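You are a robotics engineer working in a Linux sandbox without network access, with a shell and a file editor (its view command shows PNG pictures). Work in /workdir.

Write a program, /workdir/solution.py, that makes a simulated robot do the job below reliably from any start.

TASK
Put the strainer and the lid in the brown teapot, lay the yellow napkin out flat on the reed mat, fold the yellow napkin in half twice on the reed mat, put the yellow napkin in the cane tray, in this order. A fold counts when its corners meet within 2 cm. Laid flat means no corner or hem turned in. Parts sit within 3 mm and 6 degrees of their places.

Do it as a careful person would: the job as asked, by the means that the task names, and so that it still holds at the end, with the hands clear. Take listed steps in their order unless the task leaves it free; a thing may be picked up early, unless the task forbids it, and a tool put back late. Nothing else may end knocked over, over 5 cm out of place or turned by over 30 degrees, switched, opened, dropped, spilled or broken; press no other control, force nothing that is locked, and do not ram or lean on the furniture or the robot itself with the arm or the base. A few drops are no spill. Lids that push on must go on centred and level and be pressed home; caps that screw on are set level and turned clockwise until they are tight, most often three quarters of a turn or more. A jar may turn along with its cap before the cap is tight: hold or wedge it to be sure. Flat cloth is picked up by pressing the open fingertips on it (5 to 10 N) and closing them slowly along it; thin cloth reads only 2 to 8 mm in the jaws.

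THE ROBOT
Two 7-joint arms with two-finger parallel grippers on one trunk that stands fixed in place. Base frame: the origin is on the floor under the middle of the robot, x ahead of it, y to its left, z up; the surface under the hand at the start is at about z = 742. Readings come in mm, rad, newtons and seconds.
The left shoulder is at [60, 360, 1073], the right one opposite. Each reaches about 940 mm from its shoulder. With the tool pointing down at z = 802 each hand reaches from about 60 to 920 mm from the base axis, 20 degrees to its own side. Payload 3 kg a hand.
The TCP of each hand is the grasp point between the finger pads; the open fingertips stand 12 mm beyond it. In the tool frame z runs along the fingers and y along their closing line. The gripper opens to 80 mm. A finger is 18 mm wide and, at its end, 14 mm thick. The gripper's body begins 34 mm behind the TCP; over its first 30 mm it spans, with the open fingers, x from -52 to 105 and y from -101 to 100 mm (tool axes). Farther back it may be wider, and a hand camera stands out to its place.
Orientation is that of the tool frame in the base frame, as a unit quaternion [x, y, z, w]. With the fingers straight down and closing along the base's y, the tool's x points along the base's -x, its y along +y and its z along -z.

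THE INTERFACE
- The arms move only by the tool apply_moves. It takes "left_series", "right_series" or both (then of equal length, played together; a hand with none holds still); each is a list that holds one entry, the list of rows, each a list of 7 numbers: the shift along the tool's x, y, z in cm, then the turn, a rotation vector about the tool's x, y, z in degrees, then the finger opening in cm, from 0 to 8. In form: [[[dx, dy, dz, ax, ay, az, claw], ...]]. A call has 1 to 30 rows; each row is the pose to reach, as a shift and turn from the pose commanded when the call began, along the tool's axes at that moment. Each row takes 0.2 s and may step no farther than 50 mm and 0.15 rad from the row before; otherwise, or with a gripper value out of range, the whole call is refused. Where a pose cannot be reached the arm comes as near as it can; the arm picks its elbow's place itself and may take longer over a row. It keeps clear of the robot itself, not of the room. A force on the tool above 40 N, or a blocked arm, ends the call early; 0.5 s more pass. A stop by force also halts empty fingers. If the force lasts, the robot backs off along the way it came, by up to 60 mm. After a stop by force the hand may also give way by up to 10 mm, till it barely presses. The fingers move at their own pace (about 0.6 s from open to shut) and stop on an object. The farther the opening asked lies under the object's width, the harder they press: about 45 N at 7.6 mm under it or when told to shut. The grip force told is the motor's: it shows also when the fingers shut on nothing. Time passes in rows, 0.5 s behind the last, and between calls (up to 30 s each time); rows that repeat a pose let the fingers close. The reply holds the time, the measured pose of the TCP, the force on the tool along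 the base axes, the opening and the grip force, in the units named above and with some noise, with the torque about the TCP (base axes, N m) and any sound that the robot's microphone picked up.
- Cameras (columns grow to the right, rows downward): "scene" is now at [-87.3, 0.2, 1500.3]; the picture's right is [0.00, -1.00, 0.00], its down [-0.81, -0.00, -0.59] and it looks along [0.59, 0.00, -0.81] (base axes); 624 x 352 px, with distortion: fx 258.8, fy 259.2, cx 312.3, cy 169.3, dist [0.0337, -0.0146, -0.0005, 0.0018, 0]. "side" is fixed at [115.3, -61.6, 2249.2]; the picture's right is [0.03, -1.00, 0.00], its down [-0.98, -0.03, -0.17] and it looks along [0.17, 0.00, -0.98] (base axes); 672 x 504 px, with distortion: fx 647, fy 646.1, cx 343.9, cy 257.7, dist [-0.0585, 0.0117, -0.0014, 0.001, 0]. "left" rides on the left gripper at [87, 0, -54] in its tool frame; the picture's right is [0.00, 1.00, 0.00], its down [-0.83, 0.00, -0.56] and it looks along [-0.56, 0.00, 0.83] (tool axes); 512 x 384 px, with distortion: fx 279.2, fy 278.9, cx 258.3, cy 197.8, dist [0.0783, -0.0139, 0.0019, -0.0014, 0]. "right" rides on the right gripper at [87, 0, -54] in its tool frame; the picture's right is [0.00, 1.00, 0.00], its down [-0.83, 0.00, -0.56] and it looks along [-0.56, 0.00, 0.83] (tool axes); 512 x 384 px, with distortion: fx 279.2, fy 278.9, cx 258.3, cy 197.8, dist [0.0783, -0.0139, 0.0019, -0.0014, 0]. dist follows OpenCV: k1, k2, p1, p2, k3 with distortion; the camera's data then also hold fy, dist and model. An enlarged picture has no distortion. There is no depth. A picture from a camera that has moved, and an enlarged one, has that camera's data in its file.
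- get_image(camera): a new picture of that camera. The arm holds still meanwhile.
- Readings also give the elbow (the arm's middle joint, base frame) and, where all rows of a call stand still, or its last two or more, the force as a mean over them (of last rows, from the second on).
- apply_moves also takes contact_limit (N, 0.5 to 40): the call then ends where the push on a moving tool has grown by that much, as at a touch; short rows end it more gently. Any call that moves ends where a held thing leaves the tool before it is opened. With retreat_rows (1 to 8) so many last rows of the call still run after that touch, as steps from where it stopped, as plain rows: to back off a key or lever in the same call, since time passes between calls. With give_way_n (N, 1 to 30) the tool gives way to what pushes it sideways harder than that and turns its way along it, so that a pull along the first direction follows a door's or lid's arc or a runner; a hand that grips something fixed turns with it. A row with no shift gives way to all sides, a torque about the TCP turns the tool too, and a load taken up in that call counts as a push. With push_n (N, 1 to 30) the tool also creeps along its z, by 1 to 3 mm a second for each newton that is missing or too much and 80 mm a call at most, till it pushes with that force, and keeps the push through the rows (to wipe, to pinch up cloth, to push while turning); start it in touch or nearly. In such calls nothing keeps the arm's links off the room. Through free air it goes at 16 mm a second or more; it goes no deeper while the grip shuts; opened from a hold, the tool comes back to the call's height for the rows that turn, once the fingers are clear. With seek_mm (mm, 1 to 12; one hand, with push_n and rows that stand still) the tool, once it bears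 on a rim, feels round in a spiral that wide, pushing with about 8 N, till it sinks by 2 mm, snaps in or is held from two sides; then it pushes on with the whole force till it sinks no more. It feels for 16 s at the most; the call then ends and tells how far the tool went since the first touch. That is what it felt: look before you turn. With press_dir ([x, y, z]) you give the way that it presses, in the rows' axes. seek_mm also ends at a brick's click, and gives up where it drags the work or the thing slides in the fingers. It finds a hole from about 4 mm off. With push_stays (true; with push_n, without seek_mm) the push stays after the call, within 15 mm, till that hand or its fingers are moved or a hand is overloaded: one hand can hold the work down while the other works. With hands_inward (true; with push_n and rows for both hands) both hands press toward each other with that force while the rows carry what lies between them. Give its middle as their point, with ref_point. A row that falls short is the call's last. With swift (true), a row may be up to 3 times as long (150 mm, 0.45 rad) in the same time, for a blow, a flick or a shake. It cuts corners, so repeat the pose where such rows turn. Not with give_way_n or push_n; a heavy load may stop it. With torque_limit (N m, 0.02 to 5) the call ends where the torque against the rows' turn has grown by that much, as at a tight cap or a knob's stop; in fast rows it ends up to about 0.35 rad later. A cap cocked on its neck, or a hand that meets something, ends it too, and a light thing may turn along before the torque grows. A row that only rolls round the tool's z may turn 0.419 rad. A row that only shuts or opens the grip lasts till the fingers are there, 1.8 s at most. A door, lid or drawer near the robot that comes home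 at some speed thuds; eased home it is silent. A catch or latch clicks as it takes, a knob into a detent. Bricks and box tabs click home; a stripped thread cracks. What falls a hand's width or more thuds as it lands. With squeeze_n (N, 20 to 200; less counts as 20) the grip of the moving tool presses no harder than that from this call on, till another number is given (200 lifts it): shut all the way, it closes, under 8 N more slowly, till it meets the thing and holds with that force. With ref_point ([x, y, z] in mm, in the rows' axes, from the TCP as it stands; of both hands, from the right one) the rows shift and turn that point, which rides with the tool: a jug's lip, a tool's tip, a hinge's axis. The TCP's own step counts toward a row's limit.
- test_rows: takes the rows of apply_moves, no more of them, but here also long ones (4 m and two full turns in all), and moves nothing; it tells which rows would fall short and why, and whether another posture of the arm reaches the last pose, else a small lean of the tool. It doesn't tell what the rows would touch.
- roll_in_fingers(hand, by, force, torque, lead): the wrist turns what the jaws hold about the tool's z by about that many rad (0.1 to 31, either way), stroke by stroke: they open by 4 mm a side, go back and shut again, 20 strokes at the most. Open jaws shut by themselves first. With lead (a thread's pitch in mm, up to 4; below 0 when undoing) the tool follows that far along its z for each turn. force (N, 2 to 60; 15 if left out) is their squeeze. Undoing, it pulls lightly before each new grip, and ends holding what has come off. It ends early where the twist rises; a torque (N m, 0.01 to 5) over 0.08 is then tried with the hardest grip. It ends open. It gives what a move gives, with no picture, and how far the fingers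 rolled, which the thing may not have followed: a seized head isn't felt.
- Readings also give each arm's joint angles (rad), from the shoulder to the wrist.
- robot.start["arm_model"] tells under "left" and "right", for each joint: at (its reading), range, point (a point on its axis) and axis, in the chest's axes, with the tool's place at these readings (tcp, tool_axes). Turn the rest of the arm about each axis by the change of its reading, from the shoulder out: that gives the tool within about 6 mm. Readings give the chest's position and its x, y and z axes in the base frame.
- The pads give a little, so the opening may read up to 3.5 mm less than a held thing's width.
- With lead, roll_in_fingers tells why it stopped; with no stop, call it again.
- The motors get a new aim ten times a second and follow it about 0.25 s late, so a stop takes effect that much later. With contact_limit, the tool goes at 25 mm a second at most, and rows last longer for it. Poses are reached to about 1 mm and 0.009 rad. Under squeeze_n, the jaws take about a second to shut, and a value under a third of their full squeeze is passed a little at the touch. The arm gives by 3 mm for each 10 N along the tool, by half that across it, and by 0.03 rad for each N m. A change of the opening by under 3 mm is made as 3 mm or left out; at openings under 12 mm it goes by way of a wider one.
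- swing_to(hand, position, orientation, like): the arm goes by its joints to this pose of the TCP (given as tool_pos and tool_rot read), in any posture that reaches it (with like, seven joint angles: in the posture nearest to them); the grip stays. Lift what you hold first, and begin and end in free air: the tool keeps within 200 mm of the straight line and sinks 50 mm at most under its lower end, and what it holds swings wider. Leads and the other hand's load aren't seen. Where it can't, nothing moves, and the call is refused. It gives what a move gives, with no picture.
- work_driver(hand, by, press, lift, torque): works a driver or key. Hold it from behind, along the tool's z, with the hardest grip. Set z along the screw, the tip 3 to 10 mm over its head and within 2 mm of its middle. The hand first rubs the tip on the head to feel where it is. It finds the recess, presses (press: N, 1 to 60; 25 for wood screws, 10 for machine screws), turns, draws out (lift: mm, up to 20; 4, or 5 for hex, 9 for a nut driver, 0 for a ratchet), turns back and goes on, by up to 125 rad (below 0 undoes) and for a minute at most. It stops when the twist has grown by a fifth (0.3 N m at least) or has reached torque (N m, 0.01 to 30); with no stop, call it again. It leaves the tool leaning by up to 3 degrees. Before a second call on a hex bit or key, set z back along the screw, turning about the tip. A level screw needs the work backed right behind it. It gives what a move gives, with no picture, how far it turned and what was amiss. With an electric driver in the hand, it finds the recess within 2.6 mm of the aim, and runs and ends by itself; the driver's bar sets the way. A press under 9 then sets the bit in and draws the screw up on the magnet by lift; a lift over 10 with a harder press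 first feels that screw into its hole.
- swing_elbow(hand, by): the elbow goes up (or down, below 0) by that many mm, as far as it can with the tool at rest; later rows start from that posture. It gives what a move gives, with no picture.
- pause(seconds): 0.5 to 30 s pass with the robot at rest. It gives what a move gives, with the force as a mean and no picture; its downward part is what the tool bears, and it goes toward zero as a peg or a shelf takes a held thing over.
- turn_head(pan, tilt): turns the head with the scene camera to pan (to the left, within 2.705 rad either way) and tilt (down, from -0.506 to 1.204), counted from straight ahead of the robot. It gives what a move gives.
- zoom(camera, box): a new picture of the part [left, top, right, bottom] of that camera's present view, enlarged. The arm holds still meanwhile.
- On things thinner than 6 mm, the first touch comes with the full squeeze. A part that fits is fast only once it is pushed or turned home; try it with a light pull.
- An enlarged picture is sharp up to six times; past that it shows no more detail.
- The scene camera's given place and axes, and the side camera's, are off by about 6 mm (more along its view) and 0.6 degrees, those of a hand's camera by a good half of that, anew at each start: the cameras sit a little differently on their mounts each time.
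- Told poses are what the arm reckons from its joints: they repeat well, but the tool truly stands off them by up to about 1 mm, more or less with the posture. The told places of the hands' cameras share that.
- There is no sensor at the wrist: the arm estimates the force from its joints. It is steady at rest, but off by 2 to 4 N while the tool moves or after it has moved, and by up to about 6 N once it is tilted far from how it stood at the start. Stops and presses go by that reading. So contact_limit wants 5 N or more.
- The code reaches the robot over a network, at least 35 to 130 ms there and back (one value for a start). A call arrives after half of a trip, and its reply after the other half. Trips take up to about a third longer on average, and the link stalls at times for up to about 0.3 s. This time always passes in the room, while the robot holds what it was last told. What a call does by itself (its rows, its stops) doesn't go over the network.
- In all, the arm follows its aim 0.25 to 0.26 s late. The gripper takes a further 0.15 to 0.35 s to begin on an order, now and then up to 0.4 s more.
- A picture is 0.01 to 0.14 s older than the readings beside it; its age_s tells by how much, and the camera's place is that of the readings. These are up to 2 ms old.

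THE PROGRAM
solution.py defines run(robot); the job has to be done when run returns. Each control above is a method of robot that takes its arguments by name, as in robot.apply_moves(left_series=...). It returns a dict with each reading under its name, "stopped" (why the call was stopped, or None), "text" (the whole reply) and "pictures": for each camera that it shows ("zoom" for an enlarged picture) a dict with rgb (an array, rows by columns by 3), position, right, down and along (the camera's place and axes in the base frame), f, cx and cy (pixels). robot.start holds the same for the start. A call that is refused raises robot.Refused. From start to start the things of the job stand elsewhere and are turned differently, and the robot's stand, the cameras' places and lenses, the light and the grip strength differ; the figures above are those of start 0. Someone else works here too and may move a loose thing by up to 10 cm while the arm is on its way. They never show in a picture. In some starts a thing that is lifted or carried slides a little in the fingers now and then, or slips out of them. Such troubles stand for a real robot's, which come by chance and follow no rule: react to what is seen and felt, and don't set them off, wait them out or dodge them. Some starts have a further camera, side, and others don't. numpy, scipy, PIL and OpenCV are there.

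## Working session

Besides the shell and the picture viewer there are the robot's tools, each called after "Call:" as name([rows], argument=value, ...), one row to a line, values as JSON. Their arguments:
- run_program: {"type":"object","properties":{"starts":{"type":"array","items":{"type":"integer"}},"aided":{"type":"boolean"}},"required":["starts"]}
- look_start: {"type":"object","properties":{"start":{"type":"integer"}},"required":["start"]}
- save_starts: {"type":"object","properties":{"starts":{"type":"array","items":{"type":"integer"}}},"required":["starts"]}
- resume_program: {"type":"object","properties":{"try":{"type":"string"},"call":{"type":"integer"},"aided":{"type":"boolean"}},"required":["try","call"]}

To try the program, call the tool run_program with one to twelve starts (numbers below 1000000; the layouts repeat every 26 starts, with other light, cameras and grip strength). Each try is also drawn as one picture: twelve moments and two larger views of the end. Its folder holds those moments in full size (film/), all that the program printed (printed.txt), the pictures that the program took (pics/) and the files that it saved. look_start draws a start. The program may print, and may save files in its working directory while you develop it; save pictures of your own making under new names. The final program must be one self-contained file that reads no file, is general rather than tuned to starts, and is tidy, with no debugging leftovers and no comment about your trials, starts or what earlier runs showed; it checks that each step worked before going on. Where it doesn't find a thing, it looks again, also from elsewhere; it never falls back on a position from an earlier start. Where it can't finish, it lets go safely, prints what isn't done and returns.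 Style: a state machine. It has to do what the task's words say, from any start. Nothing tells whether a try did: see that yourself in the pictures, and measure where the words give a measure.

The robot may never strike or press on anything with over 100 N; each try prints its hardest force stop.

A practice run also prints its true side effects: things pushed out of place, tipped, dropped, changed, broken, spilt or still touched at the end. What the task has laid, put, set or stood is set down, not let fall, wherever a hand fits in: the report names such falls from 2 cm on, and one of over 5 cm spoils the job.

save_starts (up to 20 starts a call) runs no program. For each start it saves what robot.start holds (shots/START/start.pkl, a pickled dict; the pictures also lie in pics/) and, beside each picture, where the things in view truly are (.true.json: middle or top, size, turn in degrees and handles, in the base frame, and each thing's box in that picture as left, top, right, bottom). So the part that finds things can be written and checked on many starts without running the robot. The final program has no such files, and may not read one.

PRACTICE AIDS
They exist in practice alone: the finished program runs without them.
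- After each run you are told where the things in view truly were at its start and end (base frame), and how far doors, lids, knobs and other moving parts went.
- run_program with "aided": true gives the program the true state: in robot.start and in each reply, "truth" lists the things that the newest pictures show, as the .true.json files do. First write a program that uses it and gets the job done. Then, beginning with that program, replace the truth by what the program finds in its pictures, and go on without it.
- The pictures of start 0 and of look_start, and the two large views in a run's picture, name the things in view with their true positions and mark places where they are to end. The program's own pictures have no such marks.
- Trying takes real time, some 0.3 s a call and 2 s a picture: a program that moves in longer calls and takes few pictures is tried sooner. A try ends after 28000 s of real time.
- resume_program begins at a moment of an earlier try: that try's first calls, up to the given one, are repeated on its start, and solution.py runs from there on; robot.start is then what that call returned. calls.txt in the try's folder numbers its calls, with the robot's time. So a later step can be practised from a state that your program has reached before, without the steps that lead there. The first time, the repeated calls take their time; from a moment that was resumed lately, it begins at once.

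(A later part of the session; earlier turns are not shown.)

View /tmp/m.png

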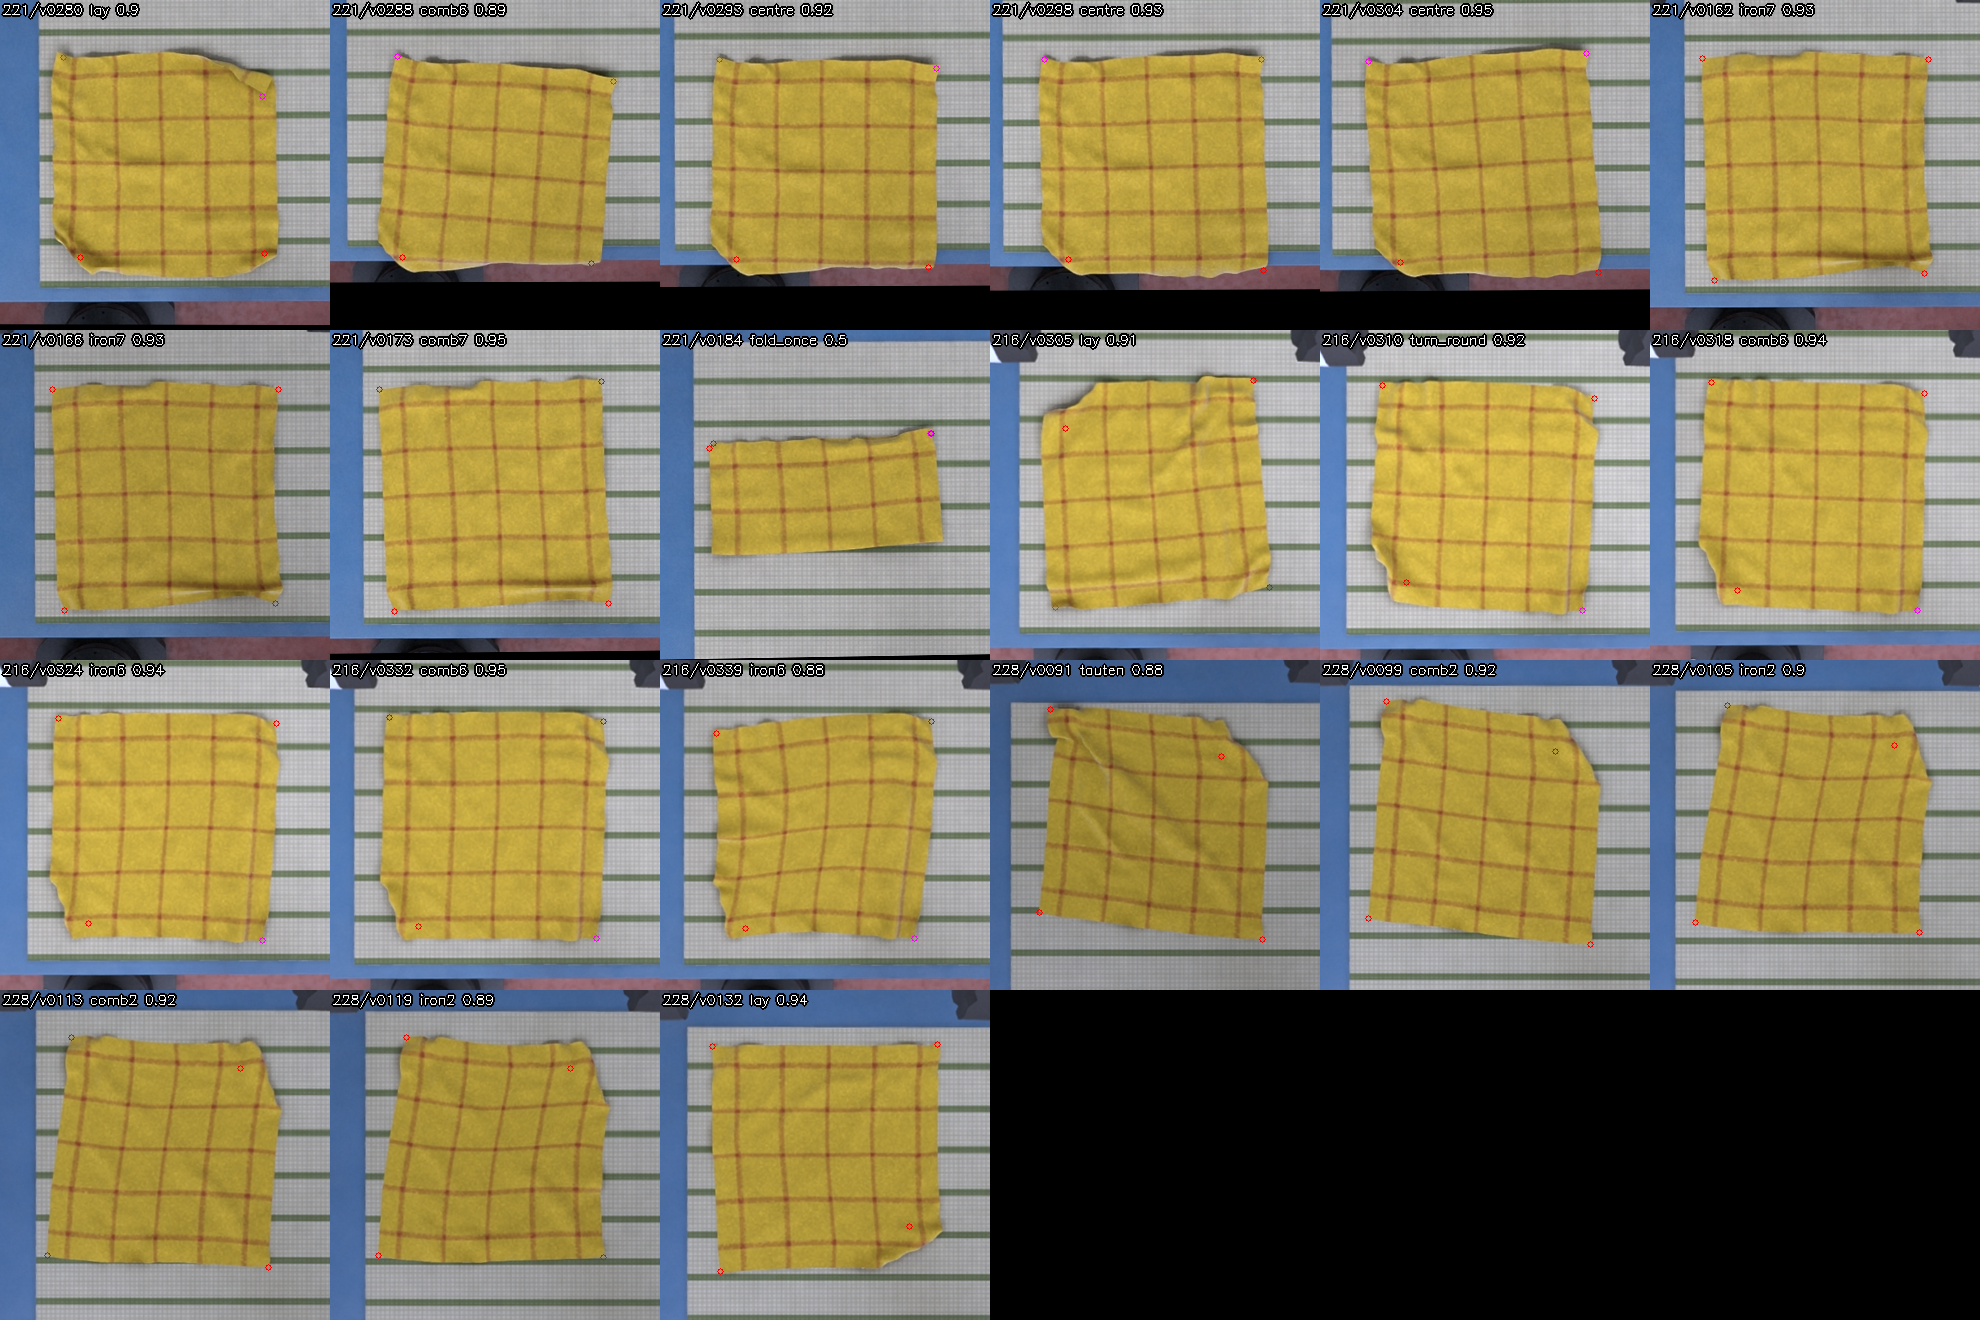

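```bash
cd /workdir; wc -l dev/*.py; cat tools/mk.sh; cat dev/p_head.py dev/p_core.py
```

```text
    77 dev/base0.py
    14 dev/d_draw.py
   182 dev/d_job.py
    36 dev/d_log.py
    21 dev/d_resume.py
   114 dev/d_trace.py
    24 dev/e1.py
    21 dev/e2.py
    99 dev/e3.py
    23 dev/e4.py
   120 dev/e5.py
   205 dev/e6.py
   387 dev/p_cloth.py
   302 dev/p_core.py
   171 dev/p_eyes.py
   264 dev/p_fold.py
     4 dev/p_head.py
    63 dev/p_job.py
   211 dev/p_outline.py
   115 dev/p_shapes.py
   175 dev/p_teapot.py
    51 dev/t1.py
    21 dev/x1.py
    26 dev/x2.py
    24 dev/x3.py
    24 dev/x4.py
    33 dev/x5.py
     1 dev/x_again.py
    31 dev/x_arc.py
   122 dev/x_exp.py
    25 dev/x_film.py
   149 dev/x_lab.py
   117 dev/x_lab2.py
    73 dev/x_lab3.py
     1 dev/x_until.py
     2 dev/x_var.py
  3328 total
#!/bin/bash
# mk.sh            clean build;   mk.sh LIMIT [extra.py]   development build
cd /workdir/dev; cat p_head.py p_core.py p_shapes.py p_outline.py p_eyes.py p_teapot.py p_cloth.py p_fold.py p_job.py > ../solution.py
if [ -n "$1" ]; then cat d_trace.py >> ../solution.py; echo "LIMIT=$1" >> ../solution.py; fi
if [ -n "$2" ]; then cat $2 >> ../solution.py; fi
python3 -m py_compile ../solution.py && wc -l ../solution.py
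"""Puts the strainer and the lid in the teapot, lays the napkin out flat, folds it twice and stows it in the tray.

Lengths are in mm and angles in degrees, in the robot's base frame. Job at the end of the file is the state machine.
"""
import copy
from collections import Counter, namedtuple
from itertools import product

import cv2
import numpy as np
from scipy.ndimage import gaussian_filter1d, maximum_filter1d, median_filter
from scipy.optimize import least_squares
from scipy.spatial.transform import Rotation

HANDS = ("left", "right")
SIDE = {"left": 1.0, "right": -1.0}
UP = np.array([0.0, 0.0, 1.0])
FINGERS_DOWN = np.diag([-1.0, 1.0, -1.0])
FINGERTIP = 12.0          # mm from the TCP to the end of the fingers
FINGER_WIDTH = 18.0
WRIST_BACK, WRIST_SIDE = 207.0, 88.0
ARM_SPAN = 702.0          # shoulder to wrist, a little short of the stretched arm
SAFE_HEIGHT = 890.0       # the fingers pass over everything on the table

# A stop on a hand's way. None keeps a value; step is the length of a row in mm.
To = namedtuple("To", "position rotation claw step", defaults=(None, None, None, 45.0))


# ---------------------------------------------------------------- geometry

def unit(v):
    v = np.asarray(v, float)
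    return v / max(np.linalg.norm(v), 1e-9)


def dist(a, b):
    return float(np.linalg.norm(np.asarray(a, float) - np.asarray(b, float)))


def heading(v):
    return float(np.degrees(np.arctan2(v[1], v[0])))


def along(degrees):
    return np.array([np.cos(np.radians(degrees)), np.sin(np.radians(degrees))])


def wrap(degrees):
    return (degrees + 180.0) % 360.0 - 180.0


def across(v):
    """The plane vector turned a quarter to the left."""
    return np.array([-v[1], v[0]], float)


def at(xy, z):
    return np.array([xy[0], xy[1], z], float)


def turn(axis, degrees):
    return Rotation.from_rotvec(unit(axis) * np.radians(degrees)).as_matrix()


def tool(yaw, tilt=0.0):
    """Fingers down, the camera behind them as seen along yaw; tilt swings the fingers toward yaw."""
    return turn(UP, yaw) @ turn([0, -1, 0], tilt) @ FINGERS_DOWN


def fingertip_drop(rotation, claw):
    """How far the lowest edge of the fingertips lies under the TCP."""
    return float(np.abs(rotation[2]) @ [FINGER_WIDTH / 2, claw / 2 + 7, FINGERTIP])


def other(hand):
    return HANDS[hand == "left"]


def yaw_of(rotation):
    q = Rotation.from_matrix(rotation @ FINGERS_DOWN).as_quat()
    return wrap(2 * np.degrees(np.arctan2(q[2], q[3])))


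# ---------------------------------------------------------------- arms

class Arms:
    """Moves the two hands through poses given in the base frame."""

    def __init__(self, robot):
        self.robot = robot
        self.reading = dict(robot.start)
        self.aim = {h: self.pose(h) for h in HANDS}
        self.claw = {h: min(self.opening(h), 80.0) if self.grip(h) < 3 else 0.0 for h in HANDS}
        chest = np.array(robot.start["chest position"])
        self.shoulder = {h: chest + robot.start["arm_model"][h]["point"][0] for h in HANDS}

    def pose(self, hand):
        return (np.array(self.reading[hand + "_tool_pos"], float),
                Rotation.from_quat(self.reading[hand + "_tool_rot"]).as_matrix())

    def opening(self, hand):
        return self.reading[hand + "_opening"]

    def grip(self, hand):
        return self.reading[hand + "_grasp_force"]

    def force(self, hand):
        return np.array(self.reading[hand + "_ft_force"], float)

    def call(self, name, **arguments):
        reply = getattr(self.robot, name)(**arguments)
        self.reading.update(reply)
        return reply

    def bearing(self, hand, point):
        return heading(np.asarray(point)[:2] - self.shoulder[hand][:2])

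    def spare(self, hand, position, rotation):
        """How many mm of reach the arm has left at this pose."""
        axis = rotation[:, 2]
        d = position - WRIST_BACK * axis - self.shoulder[hand]
        lengthwise = d @ axis
        return ARM_SPAN - np.hypot(lengthwise, np.linalg.norm(d - lengthwise * axis) - WRIST_SIDE)

    def leaned(self, hand, position, rotation, stretch=0.0):
        """The rotation, with the fingers swung outward as far as it takes to reach the position."""
        hinge = at(-across(along(self.bearing(hand, position))), 0)
        options = [turn(hinge, a) @ rotation for a in range(0, 61, 3)]
        spare = [self.spare(hand, position, r) + stretch for r in options]
        return next((r for r, s in zip(options, spare) if s >= 0), options[int(np.argmax(spare))])

    def roll(self, hand, position, yaw):
        """How far the wrist is rolled from the middle of its range."""
        return wrap(yaw - self.bearing(hand, position) + 45 * SIDE[hand])

    def rows(self, hand, poses):
        p0, r0 = self.aim[hand]
        return [[float(v) for v in (*(r0.T @ (p - p0) / 10),
                                    *Rotation.from_matrix(r0.T @ r).as_rotvec(degrees=True), claw / 10)]
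                for p, r, claw in poses]

    def unwound(self, hand, position, rotation):
        """A pose as six numbers that blend without taking the wrist through its end stop."""
        yaw = yaw_of(rotation)
        lean = Rotation.from_matrix(turn(UP, -yaw) @ rotation @ FINGERS_DOWN).as_rotvec(degrees=True)
        yaw = self.roll(hand, position, yaw) + self.bearing(hand, position) - 45 * SIDE[hand]
        return np.r_[position, yaw, lean[:2]]

    def trace(self, ways):
        """Cuts the ways of the hands into rows of equal number."""
        now = {h: To(*self.aim[h], self.claw[h]) for h in ways}
        poses = {h: [] for h in ways}
        for k in range(max(map(len, ways.values()))):
            ends, count = {}, 1
            for h, way in ways.items():
                goal = To(*(old if new is None else new for old, new in zip(now[h], way[min(k, len(way) - 1)])))
                ends[h] = self.unwound(h, *now[h][:2]), self.unwound(h, *goal[:2])
                change = ends[h][1] - ends[h][0]
                count = max(count, int(np.ceil(np.linalg.norm(change[:3]) / goal.step)),
                            int(np.ceil((abs(change[3]) + np.linalg.norm(change[4:])) / 8.4)))
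                now[h] = goal
            for h in ways:
                for v in np.linspace(*ends[h], count + 1)[1:]:
                    lean = Rotation.from_rotvec([v[4], v[5], 0], degrees=True).as_matrix()
                    poses[h].append((v[:3], turn(UP, v[3]) @ lean @ FINGERS_DOWN, now[h].claw))
        return poses

    def move(self, ways, rest=0, lead=False, **options):
        """Plays the ways together. True if every hand got to the end of its way.

        The fingers answer later than the arm; with lead they get their orders a row early.
        """
        poses = {h: p + p[-1:] * rest for h, p in self.trace(ways).items()}
        if lead:
            poses = {h: [(*now[:2], then[2]) for now, then in zip(p, p[1:] + p[-1:])] for h, p in poses.items()}
        for first in range(0, len(next(iter(poses.values()))), 30):
            part = {h: p[first:first + 30] for h, p in poses.items()}
            reply = self.call("apply_moves", **{h + "_series": [self.rows(h, p)] for h, p in part.items()}, **options)
            arrived = not reply["stopped"]
            for h, p in part.items():
                position, rotation, self.claw[h] = p[-1]
                off = dist(self.pose(h)[0], position) > 12 or \
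                    Rotation.from_matrix(rotation.T @ self.pose(h)[1]).magnitude() > 0.06
                self.aim[h] = self.pose(h) if reply["stopped"] or off else (position, rotation)
                arrived &= not off
            if not arrived:
                return False
        return True

    def clear(self, ways):
        """True if the hands can go these ways without falling short."""
        series = {}
        for h, poses in self.trace(ways).items():
            picked = np.linspace(len(poses) - 1, 0, min(len(poses), 30)).round().astype(int)[::-1]
            series[h + "_series"] = [self.rows(h, [poses[k] for k in picked])]
        try:
            return not any("fall short" in key for key in self.robot.test_rows(**series))
        except self.robot.Refused:
            return False

    def swing(self, hand, position, rotation, **options):
        try:
            self.call("swing_to", hand=hand, position=position.tolist(),
                      orientation=Rotation.from_matrix(rotation).as_quat().tolist(), **options)
        except self.robot.Refused:
            return False
        self.aim[hand] = self.pose(hand)
        return True

    def unwind(self, hand):
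        """Brings a twisted upper arm back into the plane of the arm, with the tool left where it is."""
        joints = [float(j) for j in self.reading[hand + "_joint angles"]]
        if abs(joints[2]) > 0.55 and self.aim[hand][0][2] > SAFE_HEIGHT + 30:
            joints[0] = -SIDE[hand] * float(np.radians(self.bearing(hand, self.aim[hand][0])))
            joints[2] = joints[4] = 0.0
            self.swing(hand, *self.aim[hand], like=joints)

    def travel(self, goals):
        """Lifts the hands off the work and apart, and takes them to their goals in free air."""
        gap = (self.aim["left"][0] - self.aim["right"][0])[:2]
        apart = at(unit(gap), 0) * max(340 - np.linalg.norm(gap), 0) / 2
        goals = {h: goal._replace(rotation=self.aim[h][1]) if goal.rotation is None else goal for h, goal in goals.items()}
        ways = {h: [To(self.raised(h, 790), step=30), To(self.raised(h, SAFE_HEIGHT) + SIDE[h] * apart), goal]
                for h, goal in goals.items()}
        arrived = self.move(ways, rest=1)
        for hand in sorted(goals, key=lambda h: -SIDE[h] * goals[h].position[1]):
            self.unwind(hand)
            if not (arrived or self.move({hand: [To(self.raised(hand, SAFE_HEIGHT + 50)), goals[hand]]}, rest=1)):
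                self.swing(hand, *goals[hand][:2])
        return all(dist(self.aim[h][0], goal.position) < 10 for h, goal in goals.items())

    def settle(self, hand):
        """Takes up what the hand is off its aim."""
        self.move({hand: [To(2 * self.aim[hand][0] - self.pose(hand)[0])]})

    def shifted(self, hand, by):
        return self.aim[hand][0] + np.asarray(by, float)

    def raised(self, hand, z):
        """Straight above the hand, no lower than z."""
        return at(self.aim[hand][0], max(self.aim[hand][0][2], z))


# ---------------------------------------------------------------- cameras

class View:
    """A picture with its camera."""

    def __init__(self, picture, gain=1.0):
        self.rgb = np.ascontiguousarray(picture["rgb"] * gain, np.float32)
        self.position = np.array(picture["position"], float)
        self.axes = np.array([picture[k] for k in ("right", "down", "along")], float)
        self.focal = np.array([picture["f"], picture.get("fy", picture["f"])], float)
        self.centre = np.array([picture["cx"], picture["cy"]], float)
        self.distortion = np.array(picture.get("dist", np.zeros(5)), float)
        self.size = np.array(self.rgb.shape[1::-1], float)

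    def remounted(self, error):
        """The same view from a camera that is shifted (mm) and turned (degrees) along its own axes."""
        view = copy.copy(self)
        view.position = self.position + error[:3] @ self.axes
        view.axes = Rotation.from_rotvec(error[3:], degrees=True).as_matrix() @ self.axes
        return view

    def pixels(self, points):
        local = (np.asarray(points, float) - self.position) @ self.axes.T
        depth = np.maximum(local[..., 2], 1e-3)
        x, y = np.clip(local[..., 0] / depth, -2, 2), np.clip(local[..., 1] / depth, -2, 2)
        k1, k2, p1, p2, k3 = self.distortion
        r = np.minimum(x * x + y * y, 3.0)
        gain = 1 + r * (k1 + r * (k2 + r * k3))
        return np.stack([x * gain + 2 * p1 * x * y + p2 * (r + 2 * x * x),
                         y * gain + 2 * p2 * x * y + p1 * (r + 2 * y * y)], -1) * self.focal + self.centre

    def rays(self, pixels):
        flat = (np.asarray(pixels, float).reshape(-1, 2) - self.centre) / self.focal
        flat = cv2.undistortPoints(flat[:, None], np.eye(3), self.distortion)[:, 0]
        return np.c_[flat, np.ones(len(flat))] @ self.axes

    def on_plane(self, pixels, z):
        rays = self.rays(pixels)
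        return self.position[:2] + rays[:, :2] * ((z - self.position[2]) / rays[:, 2])[:, None]


class Plan:
    """A view drawn onto a level plane: rows run along the base's x, columns along its y."""

    def __init__(self, view, middle, half, z, scale=1.0):
        self.origin = np.asarray(middle, float)[:2] - half
        self.scale, self.eye = scale, view.position - z * UP
        count = np.ceil(2 * np.broadcast_to(half, 2) / scale).astype(int)
        grid = np.stack(np.meshgrid(np.arange(count[0]), np.arange(count[1]), indexing="ij"), -1)
        self.grid = self.origin + grid * scale
        uv = view.pixels(np.dstack([self.grid, np.full(count, z)])).astype(np.float32)
        self.seen = ((uv > 1) & (uv < view.size - 2)).all(-1)
        self.rgb = cv2.remap(view.rgb, uv[..., 0], uv[..., 1], cv2.INTER_LINEAR)

    def points(self, pixels):
        return self.origin + np.asarray(pixels, float)[..., ::-1] * self.scale

    def lifted(self, point, height):
        """Where a thing truly is that shows at this point but stands this high over the plane."""
        return point + (self.eye[:2] - point) * height / self.eye[2]

    def pixels(self, points):
        return ((np.asarray(points, float)[..., :2] - self.origin) / self.scale)[..., ::-1]
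```

```bash
cd /workdir; cat dev/p_cloth.py
```

```text
# ---------------------------------------------------------------- laying the napkin out

CLOTH = 1.5               # mm that one layer stands over the surface
MOST_TILT = 24.0          # beyond it the gripper's body would meet the table
PINCH = 44.0              # opening from which the fingers gather one layer
# Where and how a hand stands on the cloth; out points to the corner that it gathers, if any.
Grip = namedtuple("Grip", "spot yaw tilt claw out", defaults=(PINCH, np.zeros(2)))
# An end of a stretch of edge to hang the napkin by: a "corner", a "tip" or a point of a "hem".
End = namedtuple("End", "point kind")
# The two hands in a line through the middle, this far apart, with the fingers tilted toward each other
# (alike, or left and right); dip lowers the nearer finger of each.
Pair = namedtuple("Pair", "middle angle span tilt dip", defaults=(0.0,))


def moved(pair, by):
    return pair._replace(middle=pair.middle + by)


def blend(first, second, share):
    return Pair(*(a + share * (b - a) for a, b in zip(first, second)))


class ClothWork:
    """What the hands do with cloth."""

    def see_napkin(self):
        for place in self.table.places(self.napkin_at):
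            for _ in range(3):
                hand = self.eyes.go_over(at(place, MAT_Z))
                napkin = self.table.napkin_in(self.eyes.close_up(hand, at(place, MAT_Z), 250), place, 280)
                if not napkin.found:
                    break
                place = self.napkin_at = napkin.middle
                if napkin.whole:
                    return napkin
        raise Stuck("the napkin was not found")

    def work_place(self, room=42):
        """The part of the mat that both hands reach best, no farther than room from its middle."""
        return np.clip([560.0, 0.0], self.table.mat - (room, 0), self.table.mat + room)

    def tilt_to_reach(self, hand, spot, yaw, wanted=0):
        tilts = sorted(range(-40, 21, 2), key=lambda tilt: abs(tilt - wanted))
        return max(tilts, key=lambda tilt: min(self.arms.spare(hand, at(spot, 755), tool(yaw, tilt)), 0))

    def touch(self, grip, above=0.0):
        """The TCP with the fingertips that far above one layer of cloth."""
        return at(grip.spot, self.table.floor(grip.spot) + CLOTH + fingertip_drop(tool(grip.yaw, grip.tilt), 0) + above)

    def approach(self, grips):
        """The ways from free air down to just above the cloth."""
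        gap = grips["left"].spot - grips["right"].spot if len(grips) == 2 else np.zeros(2)
        apart = at(unit(gap), 0) * np.clip(340 - np.linalg.norm(gap), 0, 200) / 2
        ways = {}
        for hand, grip in grips.items():
            rotation, high = tool(grip.yaw, grip.tilt), self.touch(grip, 135) + SIDE[hand] * apart
            ways[hand] = [To(high, self.arms.leaned(hand, high, rotation), grip.claw),
                          To(self.touch(grip, 28), rotation), To(self.touch(grip, 4), step=12)]
        return ways

    def possible(self, ways):
        """True if the ways have room and the arms can go them."""
        return all(self.table.has_room(p, r) for poses in self.arms.trace(ways).values() for p, r, _ in poses) \
            and self.arms.clear(ways)

    def press(self, grips):
        """Presses the fingertips lightly on the cloth and tells at what heights they bear."""
        self.arms.move({h: [To(self.touch(grip, -2), step=3)] for h, grip in grips.items()})
        return {h: self.arms.pose(h)[0][2] for h in grips}

    def lift(self, ways, **options):
        """Slack cloth can feel as if it had left the fingers, so a stopped first lift is taken up again."""
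        return self.arms.move(ways, **options) or self.arms.move(ways, **options)

    def pinch(self, grips):
        """Gathers the top layer at the grips and lifts it a little. True if every hand has cloth."""
        arms = self.arms
        if not arms.move(self.approach(grips)):
            return False
        z = {h: bearing - 1.1 - 1.5 * min(self.misses, 2) for h, bearing in self.press(grips).items()}
        arms.move({h: [To(at(g.spot, z[h]), claw=0.0), To(at(g.spot - g.out * g.claw / 2, z[h]), step=12)] for h, g in grips.items()})
        arms.move({h: [To()] for h in grips})
        self.lift({h: [To(at(arms.aim[h][0], z[h] + 40), step=14)] for h in grips})
        self.misses = 0 if all(arms.opening(h) > 0.8 for h in grips) else self.misses + 1
        return not self.misses

    def put_down(self, hands):
        """Lowers whatever cloth the hands have and lets it go."""
        arms = self.arms
        hands = [h for h in hands if arms.claw[h] == 0]
        if hands:
            spots = {h: arms.aim[h][0][:2] for h in hands}
            arms.move({h: [To(at(p, self.table.floor(p) + 26 + 14 * self.table.in_tray(p, 30)), step=35)] for h, p in spots.items()})
            arms.move({h: [To(claw=PINCH), To()] for h in hands})
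            self.napkin_at = np.mean(list(spots.values()), 0)

    def stop(self, hand, spot, rotation, above, claw, step):
        """A stop with the fingertips that far above what the cloth lies on."""
        z = self.table.floor(spot) + above
        rotation = self.arms.leaned(hand, at(spot, z + FINGERTIP), rotation, 8)
        return To(at(spot - FINGERTIP * rotation[:2, 2], z + fingertip_drop(rotation, claw)), rotation, float(claw), step)

    def pair_stop(self, pair, above, claw=0.0, step=35.0):
        stops = {}
        for hand, least in zip(HANDS, np.broadcast_to(pair.tilt, 2)):
            spot, yaw = pair.middle + SIDE[hand] * along(pair.angle) * pair.span / 2, pair.angle + 90 + 90 * SIDE[hand]
            tilt = max(np.arange(least, MOST_TILT + 1, 2), key=lambda t: min(self.arms.spare(hand, at(spot, 755), tool(yaw, t)), -8))
            stops[hand] = self.stop(hand, spot, turn(at(along(pair.angle), 0), -pair.dip) @ tool(yaw, tilt), above, claw, step)
        return stops

    def pair_approach(self, pair, claw):
        """The stops from free air down to just above the cloth."""
        return [self.pair_stop(pair._replace(span=340), 125, claw, 45), self.pair_stop(pair, 80, claw, 45),
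                self.pair_stop(pair, 32, claw), self.pair_stop(pair, 6, claw, 14)]

    @staticmethod
    def joined(stops, hands=HANDS):
        return {hand: [stop[hand] for stop in stops] for hand in hands}

    def slide_ways(self, middle, angle, by, turn_by, step):
        """The ways to slide the napkin under both hands, pressed on it about that middle; None if there are none."""
        for span, tilt in ((215, 0), (175, 8), (135, 14)):
            pair = Pair(middle + along(angle) * (215 - span) / 2 * (turn_by == 0), angle, span, tilt)
            end = pair._replace(middle=pair.middle + by, angle=angle + turn_by)
            pairs = [blend(pair, end, share) for share in np.linspace(0, 1, 3 + int(abs(turn_by) / 15))]
            stops = self.pair_approach(pair, 14.0) + [self.pair_stop(pair, -0.4, 14.0, 3)]
            stops += [self.pair_stop(p, -0.4, 14.0, step) for p in pairs[1:]] + [self.pair_stop(pairs[-1], 30, 14.0, 15)]
            if self.possible(self.joined(stops)):
                return self.joined(stops)
        return None

    def slide(self, middle, angle, by, turn_by=0.0, step=14.0):
        ways = self.slide_ways(middle, angle, by, turn_by, step)
        if ways is None or not self.arms.move(ways):
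            return False
        self.napkin_at = self.napkin_at + by
        return True


class SpreadStates(ClothWork):
    """The napkin is hung by one point or by a stretch of its edge and drawn out onto the mat."""

    def spread(self):
        self.undo("lay the napkin out flat")
        self.napkin = self.see_napkin()
        return self.smooth if self.napkin.area > 0.84 * NAPKIN ** 2 else self.choose_hanging

    def choose_hanging(self):
        self.count("spreading the napkin", 30)
        napkin = self.napkin
        self.cures[:] = 0
        self.stalls = 0 if napkin.area > self.widest + 2500 else self.stalls + 1
        self.widest = max(self.widest, napkin.area)
        if self.held and self.stalls < 3 or napkin.area > 0.45 * NAPKIN ** 2 and self.stalls == 0:
            for _, first, second in sorted(self.stretches(napkin), key=lambda found: -found[0])[:7]:
                for grips, ways, ends in self.lay_plans(napkin, first, second):
                    if self.possible({h: way + ways[h] for h, way in self.approach(grips).items()}):
                        self.plan = grips, ways, ends
                        return self.lay
        self.stalls, self.widest = 0, 0.0
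        return self.drag

    def drag(self):
        """Hangs the napkin by one corner, so that further corners show."""
        napkin, depth = self.napkin, 28 + 12 * min(self.misses, 3)
        corners = [c for c in napkin.corners if c.checked > 0.04 and not self.was_held(c.tip)]
        tips = sorted(napkin.edge[napkin.tips()], key=lambda p: -dist(p, napkin.middle) + self.chance.normal(0, 12))
        spots = [(c.tip, c.inward) for c in sorted(corners, key=lambda c: -c.checked)] + [(p, napkin.inward(p)) for p in tips]
        if not any(self.drag_by(tip + depth * inward, inward) for tip, inward in spots):
            raise Stuck("the napkin lies where no hand can take it")
        return self.spread

    def drag_by(self, spot, inward):
        """Lifts the napkin by this spot and draws it out across the mat. False if the hand has no room there."""
        arms, table = self.arms, self.table
        hand = HANDS[int(spot[1] < -310 or arms.spare("left", at(spot, 755), tool(0)) < -30)]
        start = np.array([min(self.work_place()[0], 600), max(table.mat[1] - 150, -230 if hand == "left" else -500)])
        path = [at(start + (0, y), z) for y, z in ((0, 1140), (110, 1070), (260, 900), (370, 790), (430, 761))]
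        options = []
        for last in (0, 180):
            yaw = heading(inward) + 90 + last
            grip = Grip(spot, yaw, self.tilt_to_reach(hand, spot, yaw))
            roll = max(abs(arms.roll(hand, p, y)) for p, y in ((spot, yaw), (path[0], last), (path[-1], last)))
            if roll < 155 and table.has_room(self.touch(grip), tool(yaw, grip.tilt)):
                options.append((roll, last, grip))
        if not options:
            return False
        _, last, grip = min(options)
        aside = self.eyes.parked(other(hand), max((spot, path[0], path[-1]), key=lambda p: -SIDE[hand] * p[1]))
        arms.travel({hand: self.approach({hand: grip})[hand][0], other(hand): aside})
        way = [To(p, arms.leaned(hand, p, tool(y))) for p, y in zip([at(spot, 980)] + path, [grip.yaw] + 5 * [last])]
        laid = self.pinch({hand: grip}) and arms.move({hand: way[:2]}, rest=2) and arms.move({hand: way[2:]})
        self.put_down([hand])
        if laid:
            self.napkin_at, self.held = start + (0, 240), [start + (0, 440)]
        return True

    def was_held(self, point):
        return any(dist(point, held) < 60 for held in self.held)

    def stretches(self, napkin):
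        """Stretches of edge to hang the napkin by, with the cloth to their left, as (merit, end, end)."""
        edge, count, hems = napkin.edge, len(napkin.edge), napkin.hems()
        corners = [c for c in napkin.corners if c.checked > 0.045]
        ends = [End(c.tip, "corner") for c in corners]
        ends += [End(p, "tip") for p in edge[napkin.tips()] if all(dist(p, c.tip) > 30 for c in corners)]
        pairs = [(a, b) for a in ends for b in ends if 185 < dist(a.point, b.point) < 335]
        for corner in corners:
            for leg, order in zip(corner.legs, (1, -1)):
                if len(leg) > 140:
                    pairs.append((End(corner.tip, "corner"), End(leg[np.clip(len(leg) - 30, 130, 235)], "hem"))[::order])
        for a, b in pairs:
            length, off = dist(a.point, b.point), (edge - a.point) @ across(unit(b.point - a.point))
            i, j = (np.linalg.norm(edge - end.point, axis=1).argmin() for end in (a, b))
            between = (i + np.arange((j - i) % count)) % count
            if off[between].min() < -28 or off.max() < 70 or len(between) > 1.5 * length:
                continue
            held = sum(self.was_held(end.point) for end in (a, b))
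            merit = 170 * hems[between].mean() + sum({"corner": 55, "hem": 35, "tip": 0}[end.kind] for end in (a, b))
            merit += -0.45 * abs(length - 285) + off.min().clip(-60) + 0.1 * off.max() + (0, 10, -200)[held]
            yield merit + self.chance.normal(0, 1 + 18 * self.stalls), a, b

    def lay_plans(self, napkin, first, second):
        """The ways to take this stretch with both hands and lay it, the handiest first."""
        direction = unit(second.point - first.point)
        inward, spots = across(direction), []
        for end, toward in ((first, direction), (second, -direction)):
            spots.append((end.point + {"corner": 21 * (toward + inward), "hem": 16 * inward,
                                       "tip": 24 * napkin.inward(end.point)}[end.kind], end.kind, -unit(toward + inward)))
        options = []
        for left, right in (spots, spots[::-1]):
            angle = 90 + wrap(heading(left[0] - right[0]) - 90)
            far = np.sign(inward @ along(angle - 90))
            for wanted in (0, 14) if dist(left[0], right[0]) > 200 else (14, 20):
                grips = {}
                for hand, (spot, kind, out) in zip(HANDS, (left, right)):
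                    yaw = angle - 90 - SIDE[hand] * (90 + 45 * far * (kind != "hem"))
                    grips[hand] = Grip(spot, yaw, self.tilt_to_reach(hand, spot, yaw, wanted), PINCH, out * (kind == "corner"))
                if abs(angle - 90) < 112:
                    options.append((abs(angle - 90) + wanted, grips, far, wanted))
        for _, grips, far, wanted in sorted(options, key=lambda option: option[0]):
            yield (grips, *self.lay_ways(grips, far, wanted))

    def lay_ways(self, grips, far, tilt):
        """From the grips up to the hang and down onto the mat; far tells on which side the cloth trails."""
        left, right = (grips[h].spot - grips[h].out * PINCH / 2 for h in HANDS)
        angle, span, place = 90 + wrap(heading(left - right) - 90), dist(left, right), self.work_place()
        depth = 35.0 if any(g.out.any() for g in grips.values()) else 18.0
        hang, x_end = MAT_Z + NAPKIN - depth, place[0] - far * (NAPKIN / 2 - depth)
        x_start = np.clip(place[0] + 220 * far, 310, 810)
        turns = np.linspace([*(left + right) / 2, MAT_Z + 160, angle], [x_start, place[1], MAT_Z + 345, 90], 5)
        stops = [(v[:3], v[3], 49.0) for v in turns] + [(np.array([x, place[1], z]), 90, step) for x, z, step in (
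            (x_start, hang + 22, 20), (x_start - 90 * far, hang - 40, 38), (x_end + 110 * far, MAT_Z + 90, 38),
            (x_end + 40 * far, MAT_Z + 30, 38))]
        ways, ends = {}, {}
        for hand, grip in grips.items():
            yaw, spot = grip.yaw - angle + 90, np.array([x_end, place[1] + SIDE[hand] * span / 2])
            ends[hand] = end = Grip(spot, yaw, self.tilt_to_reach(hand, spot, yaw, tilt), PINCH, turn(UP, 90 - angle)[:2, :2] @ grip.out)
            points = [(middle + SIDE[hand] * at(along(a), 0) * span / 2, a, step) for middle, a, step in stops]
            ways[hand] = [To(p, self.arms.leaned(hand, p, tool(a - 90 + yaw, tilt)), step=step) for p, a, step in points]
            ways[hand].append(To(self.touch(end, 3), tool(yaw, end.tilt), step=15))
        return ways, ends

    def lay(self):
        arms, (grips, ways, ends) = self.arms, self.plan
        self.held = [grip.spot for grip in grips.values()]
        if not (self.pinch(grips) and arms.move(ways)):
            self.put_down(HANDS)
            return self.spread
        z = self.press(ends)
        arms.move({h: [To(at(g.spot, z[h] - (0.8 if g.out.any() else -3)), claw=PINCH + 8),
                       To(at(g.spot + g.out * (PINCH / 2 + 4), z[h] - (0.8 if g.out.any() else -3)), step=9)] for h, g in ends.items()})
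        self.napkin_at, self.held = self.work_place(), [g.spot + 30 * g.out for g in ends.values()]
        return self.spread

    def smooth(self):
        """Works on the worst corner or hem until the napkin lies flat, square and well within the mat."""
        self.count("smoothing the napkin", 80)
        flaws, tries = self.napkin.flaws(), self.tries["smoothing the napkin"]
        leeway = np.minimum(1.5 * self.cures + tries / 6, 1.5 + tries / 25 + np.arange(8) % 2)
        excess = np.array([flaw.size for flaw in flaws]) - leeway
        self.quad, self.worst = np.array([flaw.point for flaw in flaws[::2]]), int(excess.argmax())
        self.flaw = flaws[self.worst]
        astray = not self.table.on_mat(self.quad, min(tries / 3 - 2, 6)).all() or dist(self.quad.mean(0), self.work_place()) > 70
        slack = self.slackest()[0] - 1.5 * self.tries["drawing the napkin taut"]
        if tries % 13 == 0 and max(excess.max(), slack) > 3:
            return self.lay_again
        if slack > 18 and not astray:
            return self.tauten if self.tries["drawing the napkin taut"] < 2 else self.lay_again
        if excess.max() > 0:
            cures = (self.iron, self.comb) if self.flaw.size < 5 + 4 * (self.worst % 2) else (self.comb, self.iron)
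            cure = (*cures, *cures, self.lay_again)[self.cures[self.worst]]
            return self.centre if astray and cure == self.iron else cure
        if astray:
            return self.centre
        if slack > 0:
            return self.tauten
        self.done("lay the napkin out flat")
        return self.fold_once

    def slackest(self):
        """By how many mm the side or diagonal that is most amiss is too short, and the corners at its ends."""
        quad = self.quad
        sides = [(NAPKIN - 6 - dist(quad[k], quad[k - 1]), [k, k - 1]) for k in range(4)]
        diagonals = [((dist(*quad[1 - k::2]) - dist(*quad[k::2])) / 2 - 3, [k + 2, k]) for k in range(2)]
        return max(sides + diagonals)

    def tauten(self):
        """Draws those two corners apart, a little too far, since the cloth springs back."""
        self.count("drawing the napkin taut", 20)
        slack, ends = self.slackest()
        spots = [corner + 40 * unit(self.quad.mean(0) - corner) for corner in self.quad[ends]]
        for left, right in sorted((spots, spots[::-1]), key=lambda hands: hands[1][1] - hands[0][1]):
            pair = Pair((left + right) / 2, 90 + wrap(heading(left - right) - 90), dist(left, right), 0)
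            wide = pair._replace(span=pair.span + slack + 13)
            ways = self.joined(self.pair_approach(pair, 14.0) + [self.pair_stop(p, -1, 14.0, 3) for p in (pair, wide)]
                               + [self.pair_stop(wide, 30, 14.0, 10)])
            if self.possible(ways):
                self.arms.move(ways)
                break
        return self.spread

    def lay_again(self):
        """Has the napkin hung by the corners that lie well."""
        self.held, self.stalls, self.widest = [self.flaw.point] * 2, 0, 0.0
        del self.tries["drawing the napkin taut"]
        return self.choose_hanging

    def crosswise(self):
        """The heading of the line from the napkin's right side to its left."""
        return heading(self.quad[2:].sum(0) - self.quad[:2].sum(0))

    def centre(self):
        """Draws the napkin by its leading end to where it is worked on."""
        middle, angle = self.quad.mean(0), self.crosswise()
        by, forward = self.work_place() - middle, along(angle - 90)
        lead = 85 * forward * (unit(by) @ forward)
        drawn = abs(90 - angle) > 10 and self.slide(middle + lead, angle, by + turn(UP, 90 - angle)[:2, :2] @ lead - lead, 90 - angle) \
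            or self.slide(middle + lead, angle, by) or self.slide(middle, 90.0, by)
        return self.spread if drawn else self.lay_again

    def comb(self):
        """Slides the flawed end past the mat's edge, to be drawn back over it, which opens what is tucked under."""
        flaw, middle, angle = self.flaw, self.quad.mean(0), self.crosswise()
        sign = np.sign(flaw.outward[0])
        edge = self.table.mat[0] + sign * (MAT_HALF + 36 + 2 * np.clip(flaw.size, 0, 34))
        by = np.array([edge - flaw.point[0], self.work_place()[1] - middle[1]])
        if abs(flaw.outward[0]) < 0.4 or not self.slide(middle + 25 * sign * along(angle - 90), angle, by, step=25):
            return self.turn_round
        self.quad = self.quad + by
        self.cures[self.worst] += 1
        self.arms.travel({h: To(self.arms.raised(h, SAFE_HEIGHT)) for h in HANDS})
        return self.centre

    def turn_round(self):
        """Turns the napkin a quarter, so that the flaw comes to the near end."""
        middle, quarter = self.quad.mean(0), int(np.sign(self.flaw.outward[1]))
        by = 90 * quarter + 90 - self.crosswise()
        if self.flaw.outward[0] > -0.4 and any(
                self.slide(middle, angle - by / 2, self.work_place() - middle, by) for angle in (90, 105, 75)):
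            self.cures = np.roll(self.cures, 2 * quarter)
        else:
            self.cures[self.worst] += 1
        return self.spread

    def iron(self):
        """One hand holds the napkin down while the other strokes the flaw outward."""
        arms, (point, direction, _) = self.arms, self.flaw
        start = point - direction * min(2 * dist(point, self.napkin.nearest(point)) + 55, 130)
        end, angle = point + 18 * direction, heading(direction)
        inward = unit(self.napkin.middle - start - 60 * direction)
        for hand, distance in product(HANDS[::1 if direction[1] > 0 else -1], (175, 200) if self.worst % 2 else (185, 230, 270)):
            anchor = start + distance * inward
            grips = {hand: Grip(start, angle + 180, min(self.tilt_to_reach(hand, p, angle + 180) for p in (start, end)), 0.0),
                     other(hand): Grip(anchor, angle, self.tilt_to_reach(other(hand), anchor, angle))}
            ways = self.approach(grips)
            finish = {hand: [To(self.touch(grips[hand]._replace(spot=end)))], other(hand): []}
            if self.possible({h: ways[h] + finish[h] for h in HANDS}):
                if arms.move(ways):
                    z = self.press(grips)[hand] + (1.1 if self.cures[self.worst] < 2 else 0.3)
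                    arms.move({other(hand): [To(self.touch(grips[other(hand)], -4.5))],
                               hand: [To(at(start, z + 1)), To(at(start, z)), To(at(end, z), step=14), To(at(end, z + 25), claw=14.0)]})
                break
        self.cures[self.worst] += 1
        return self.spread
```

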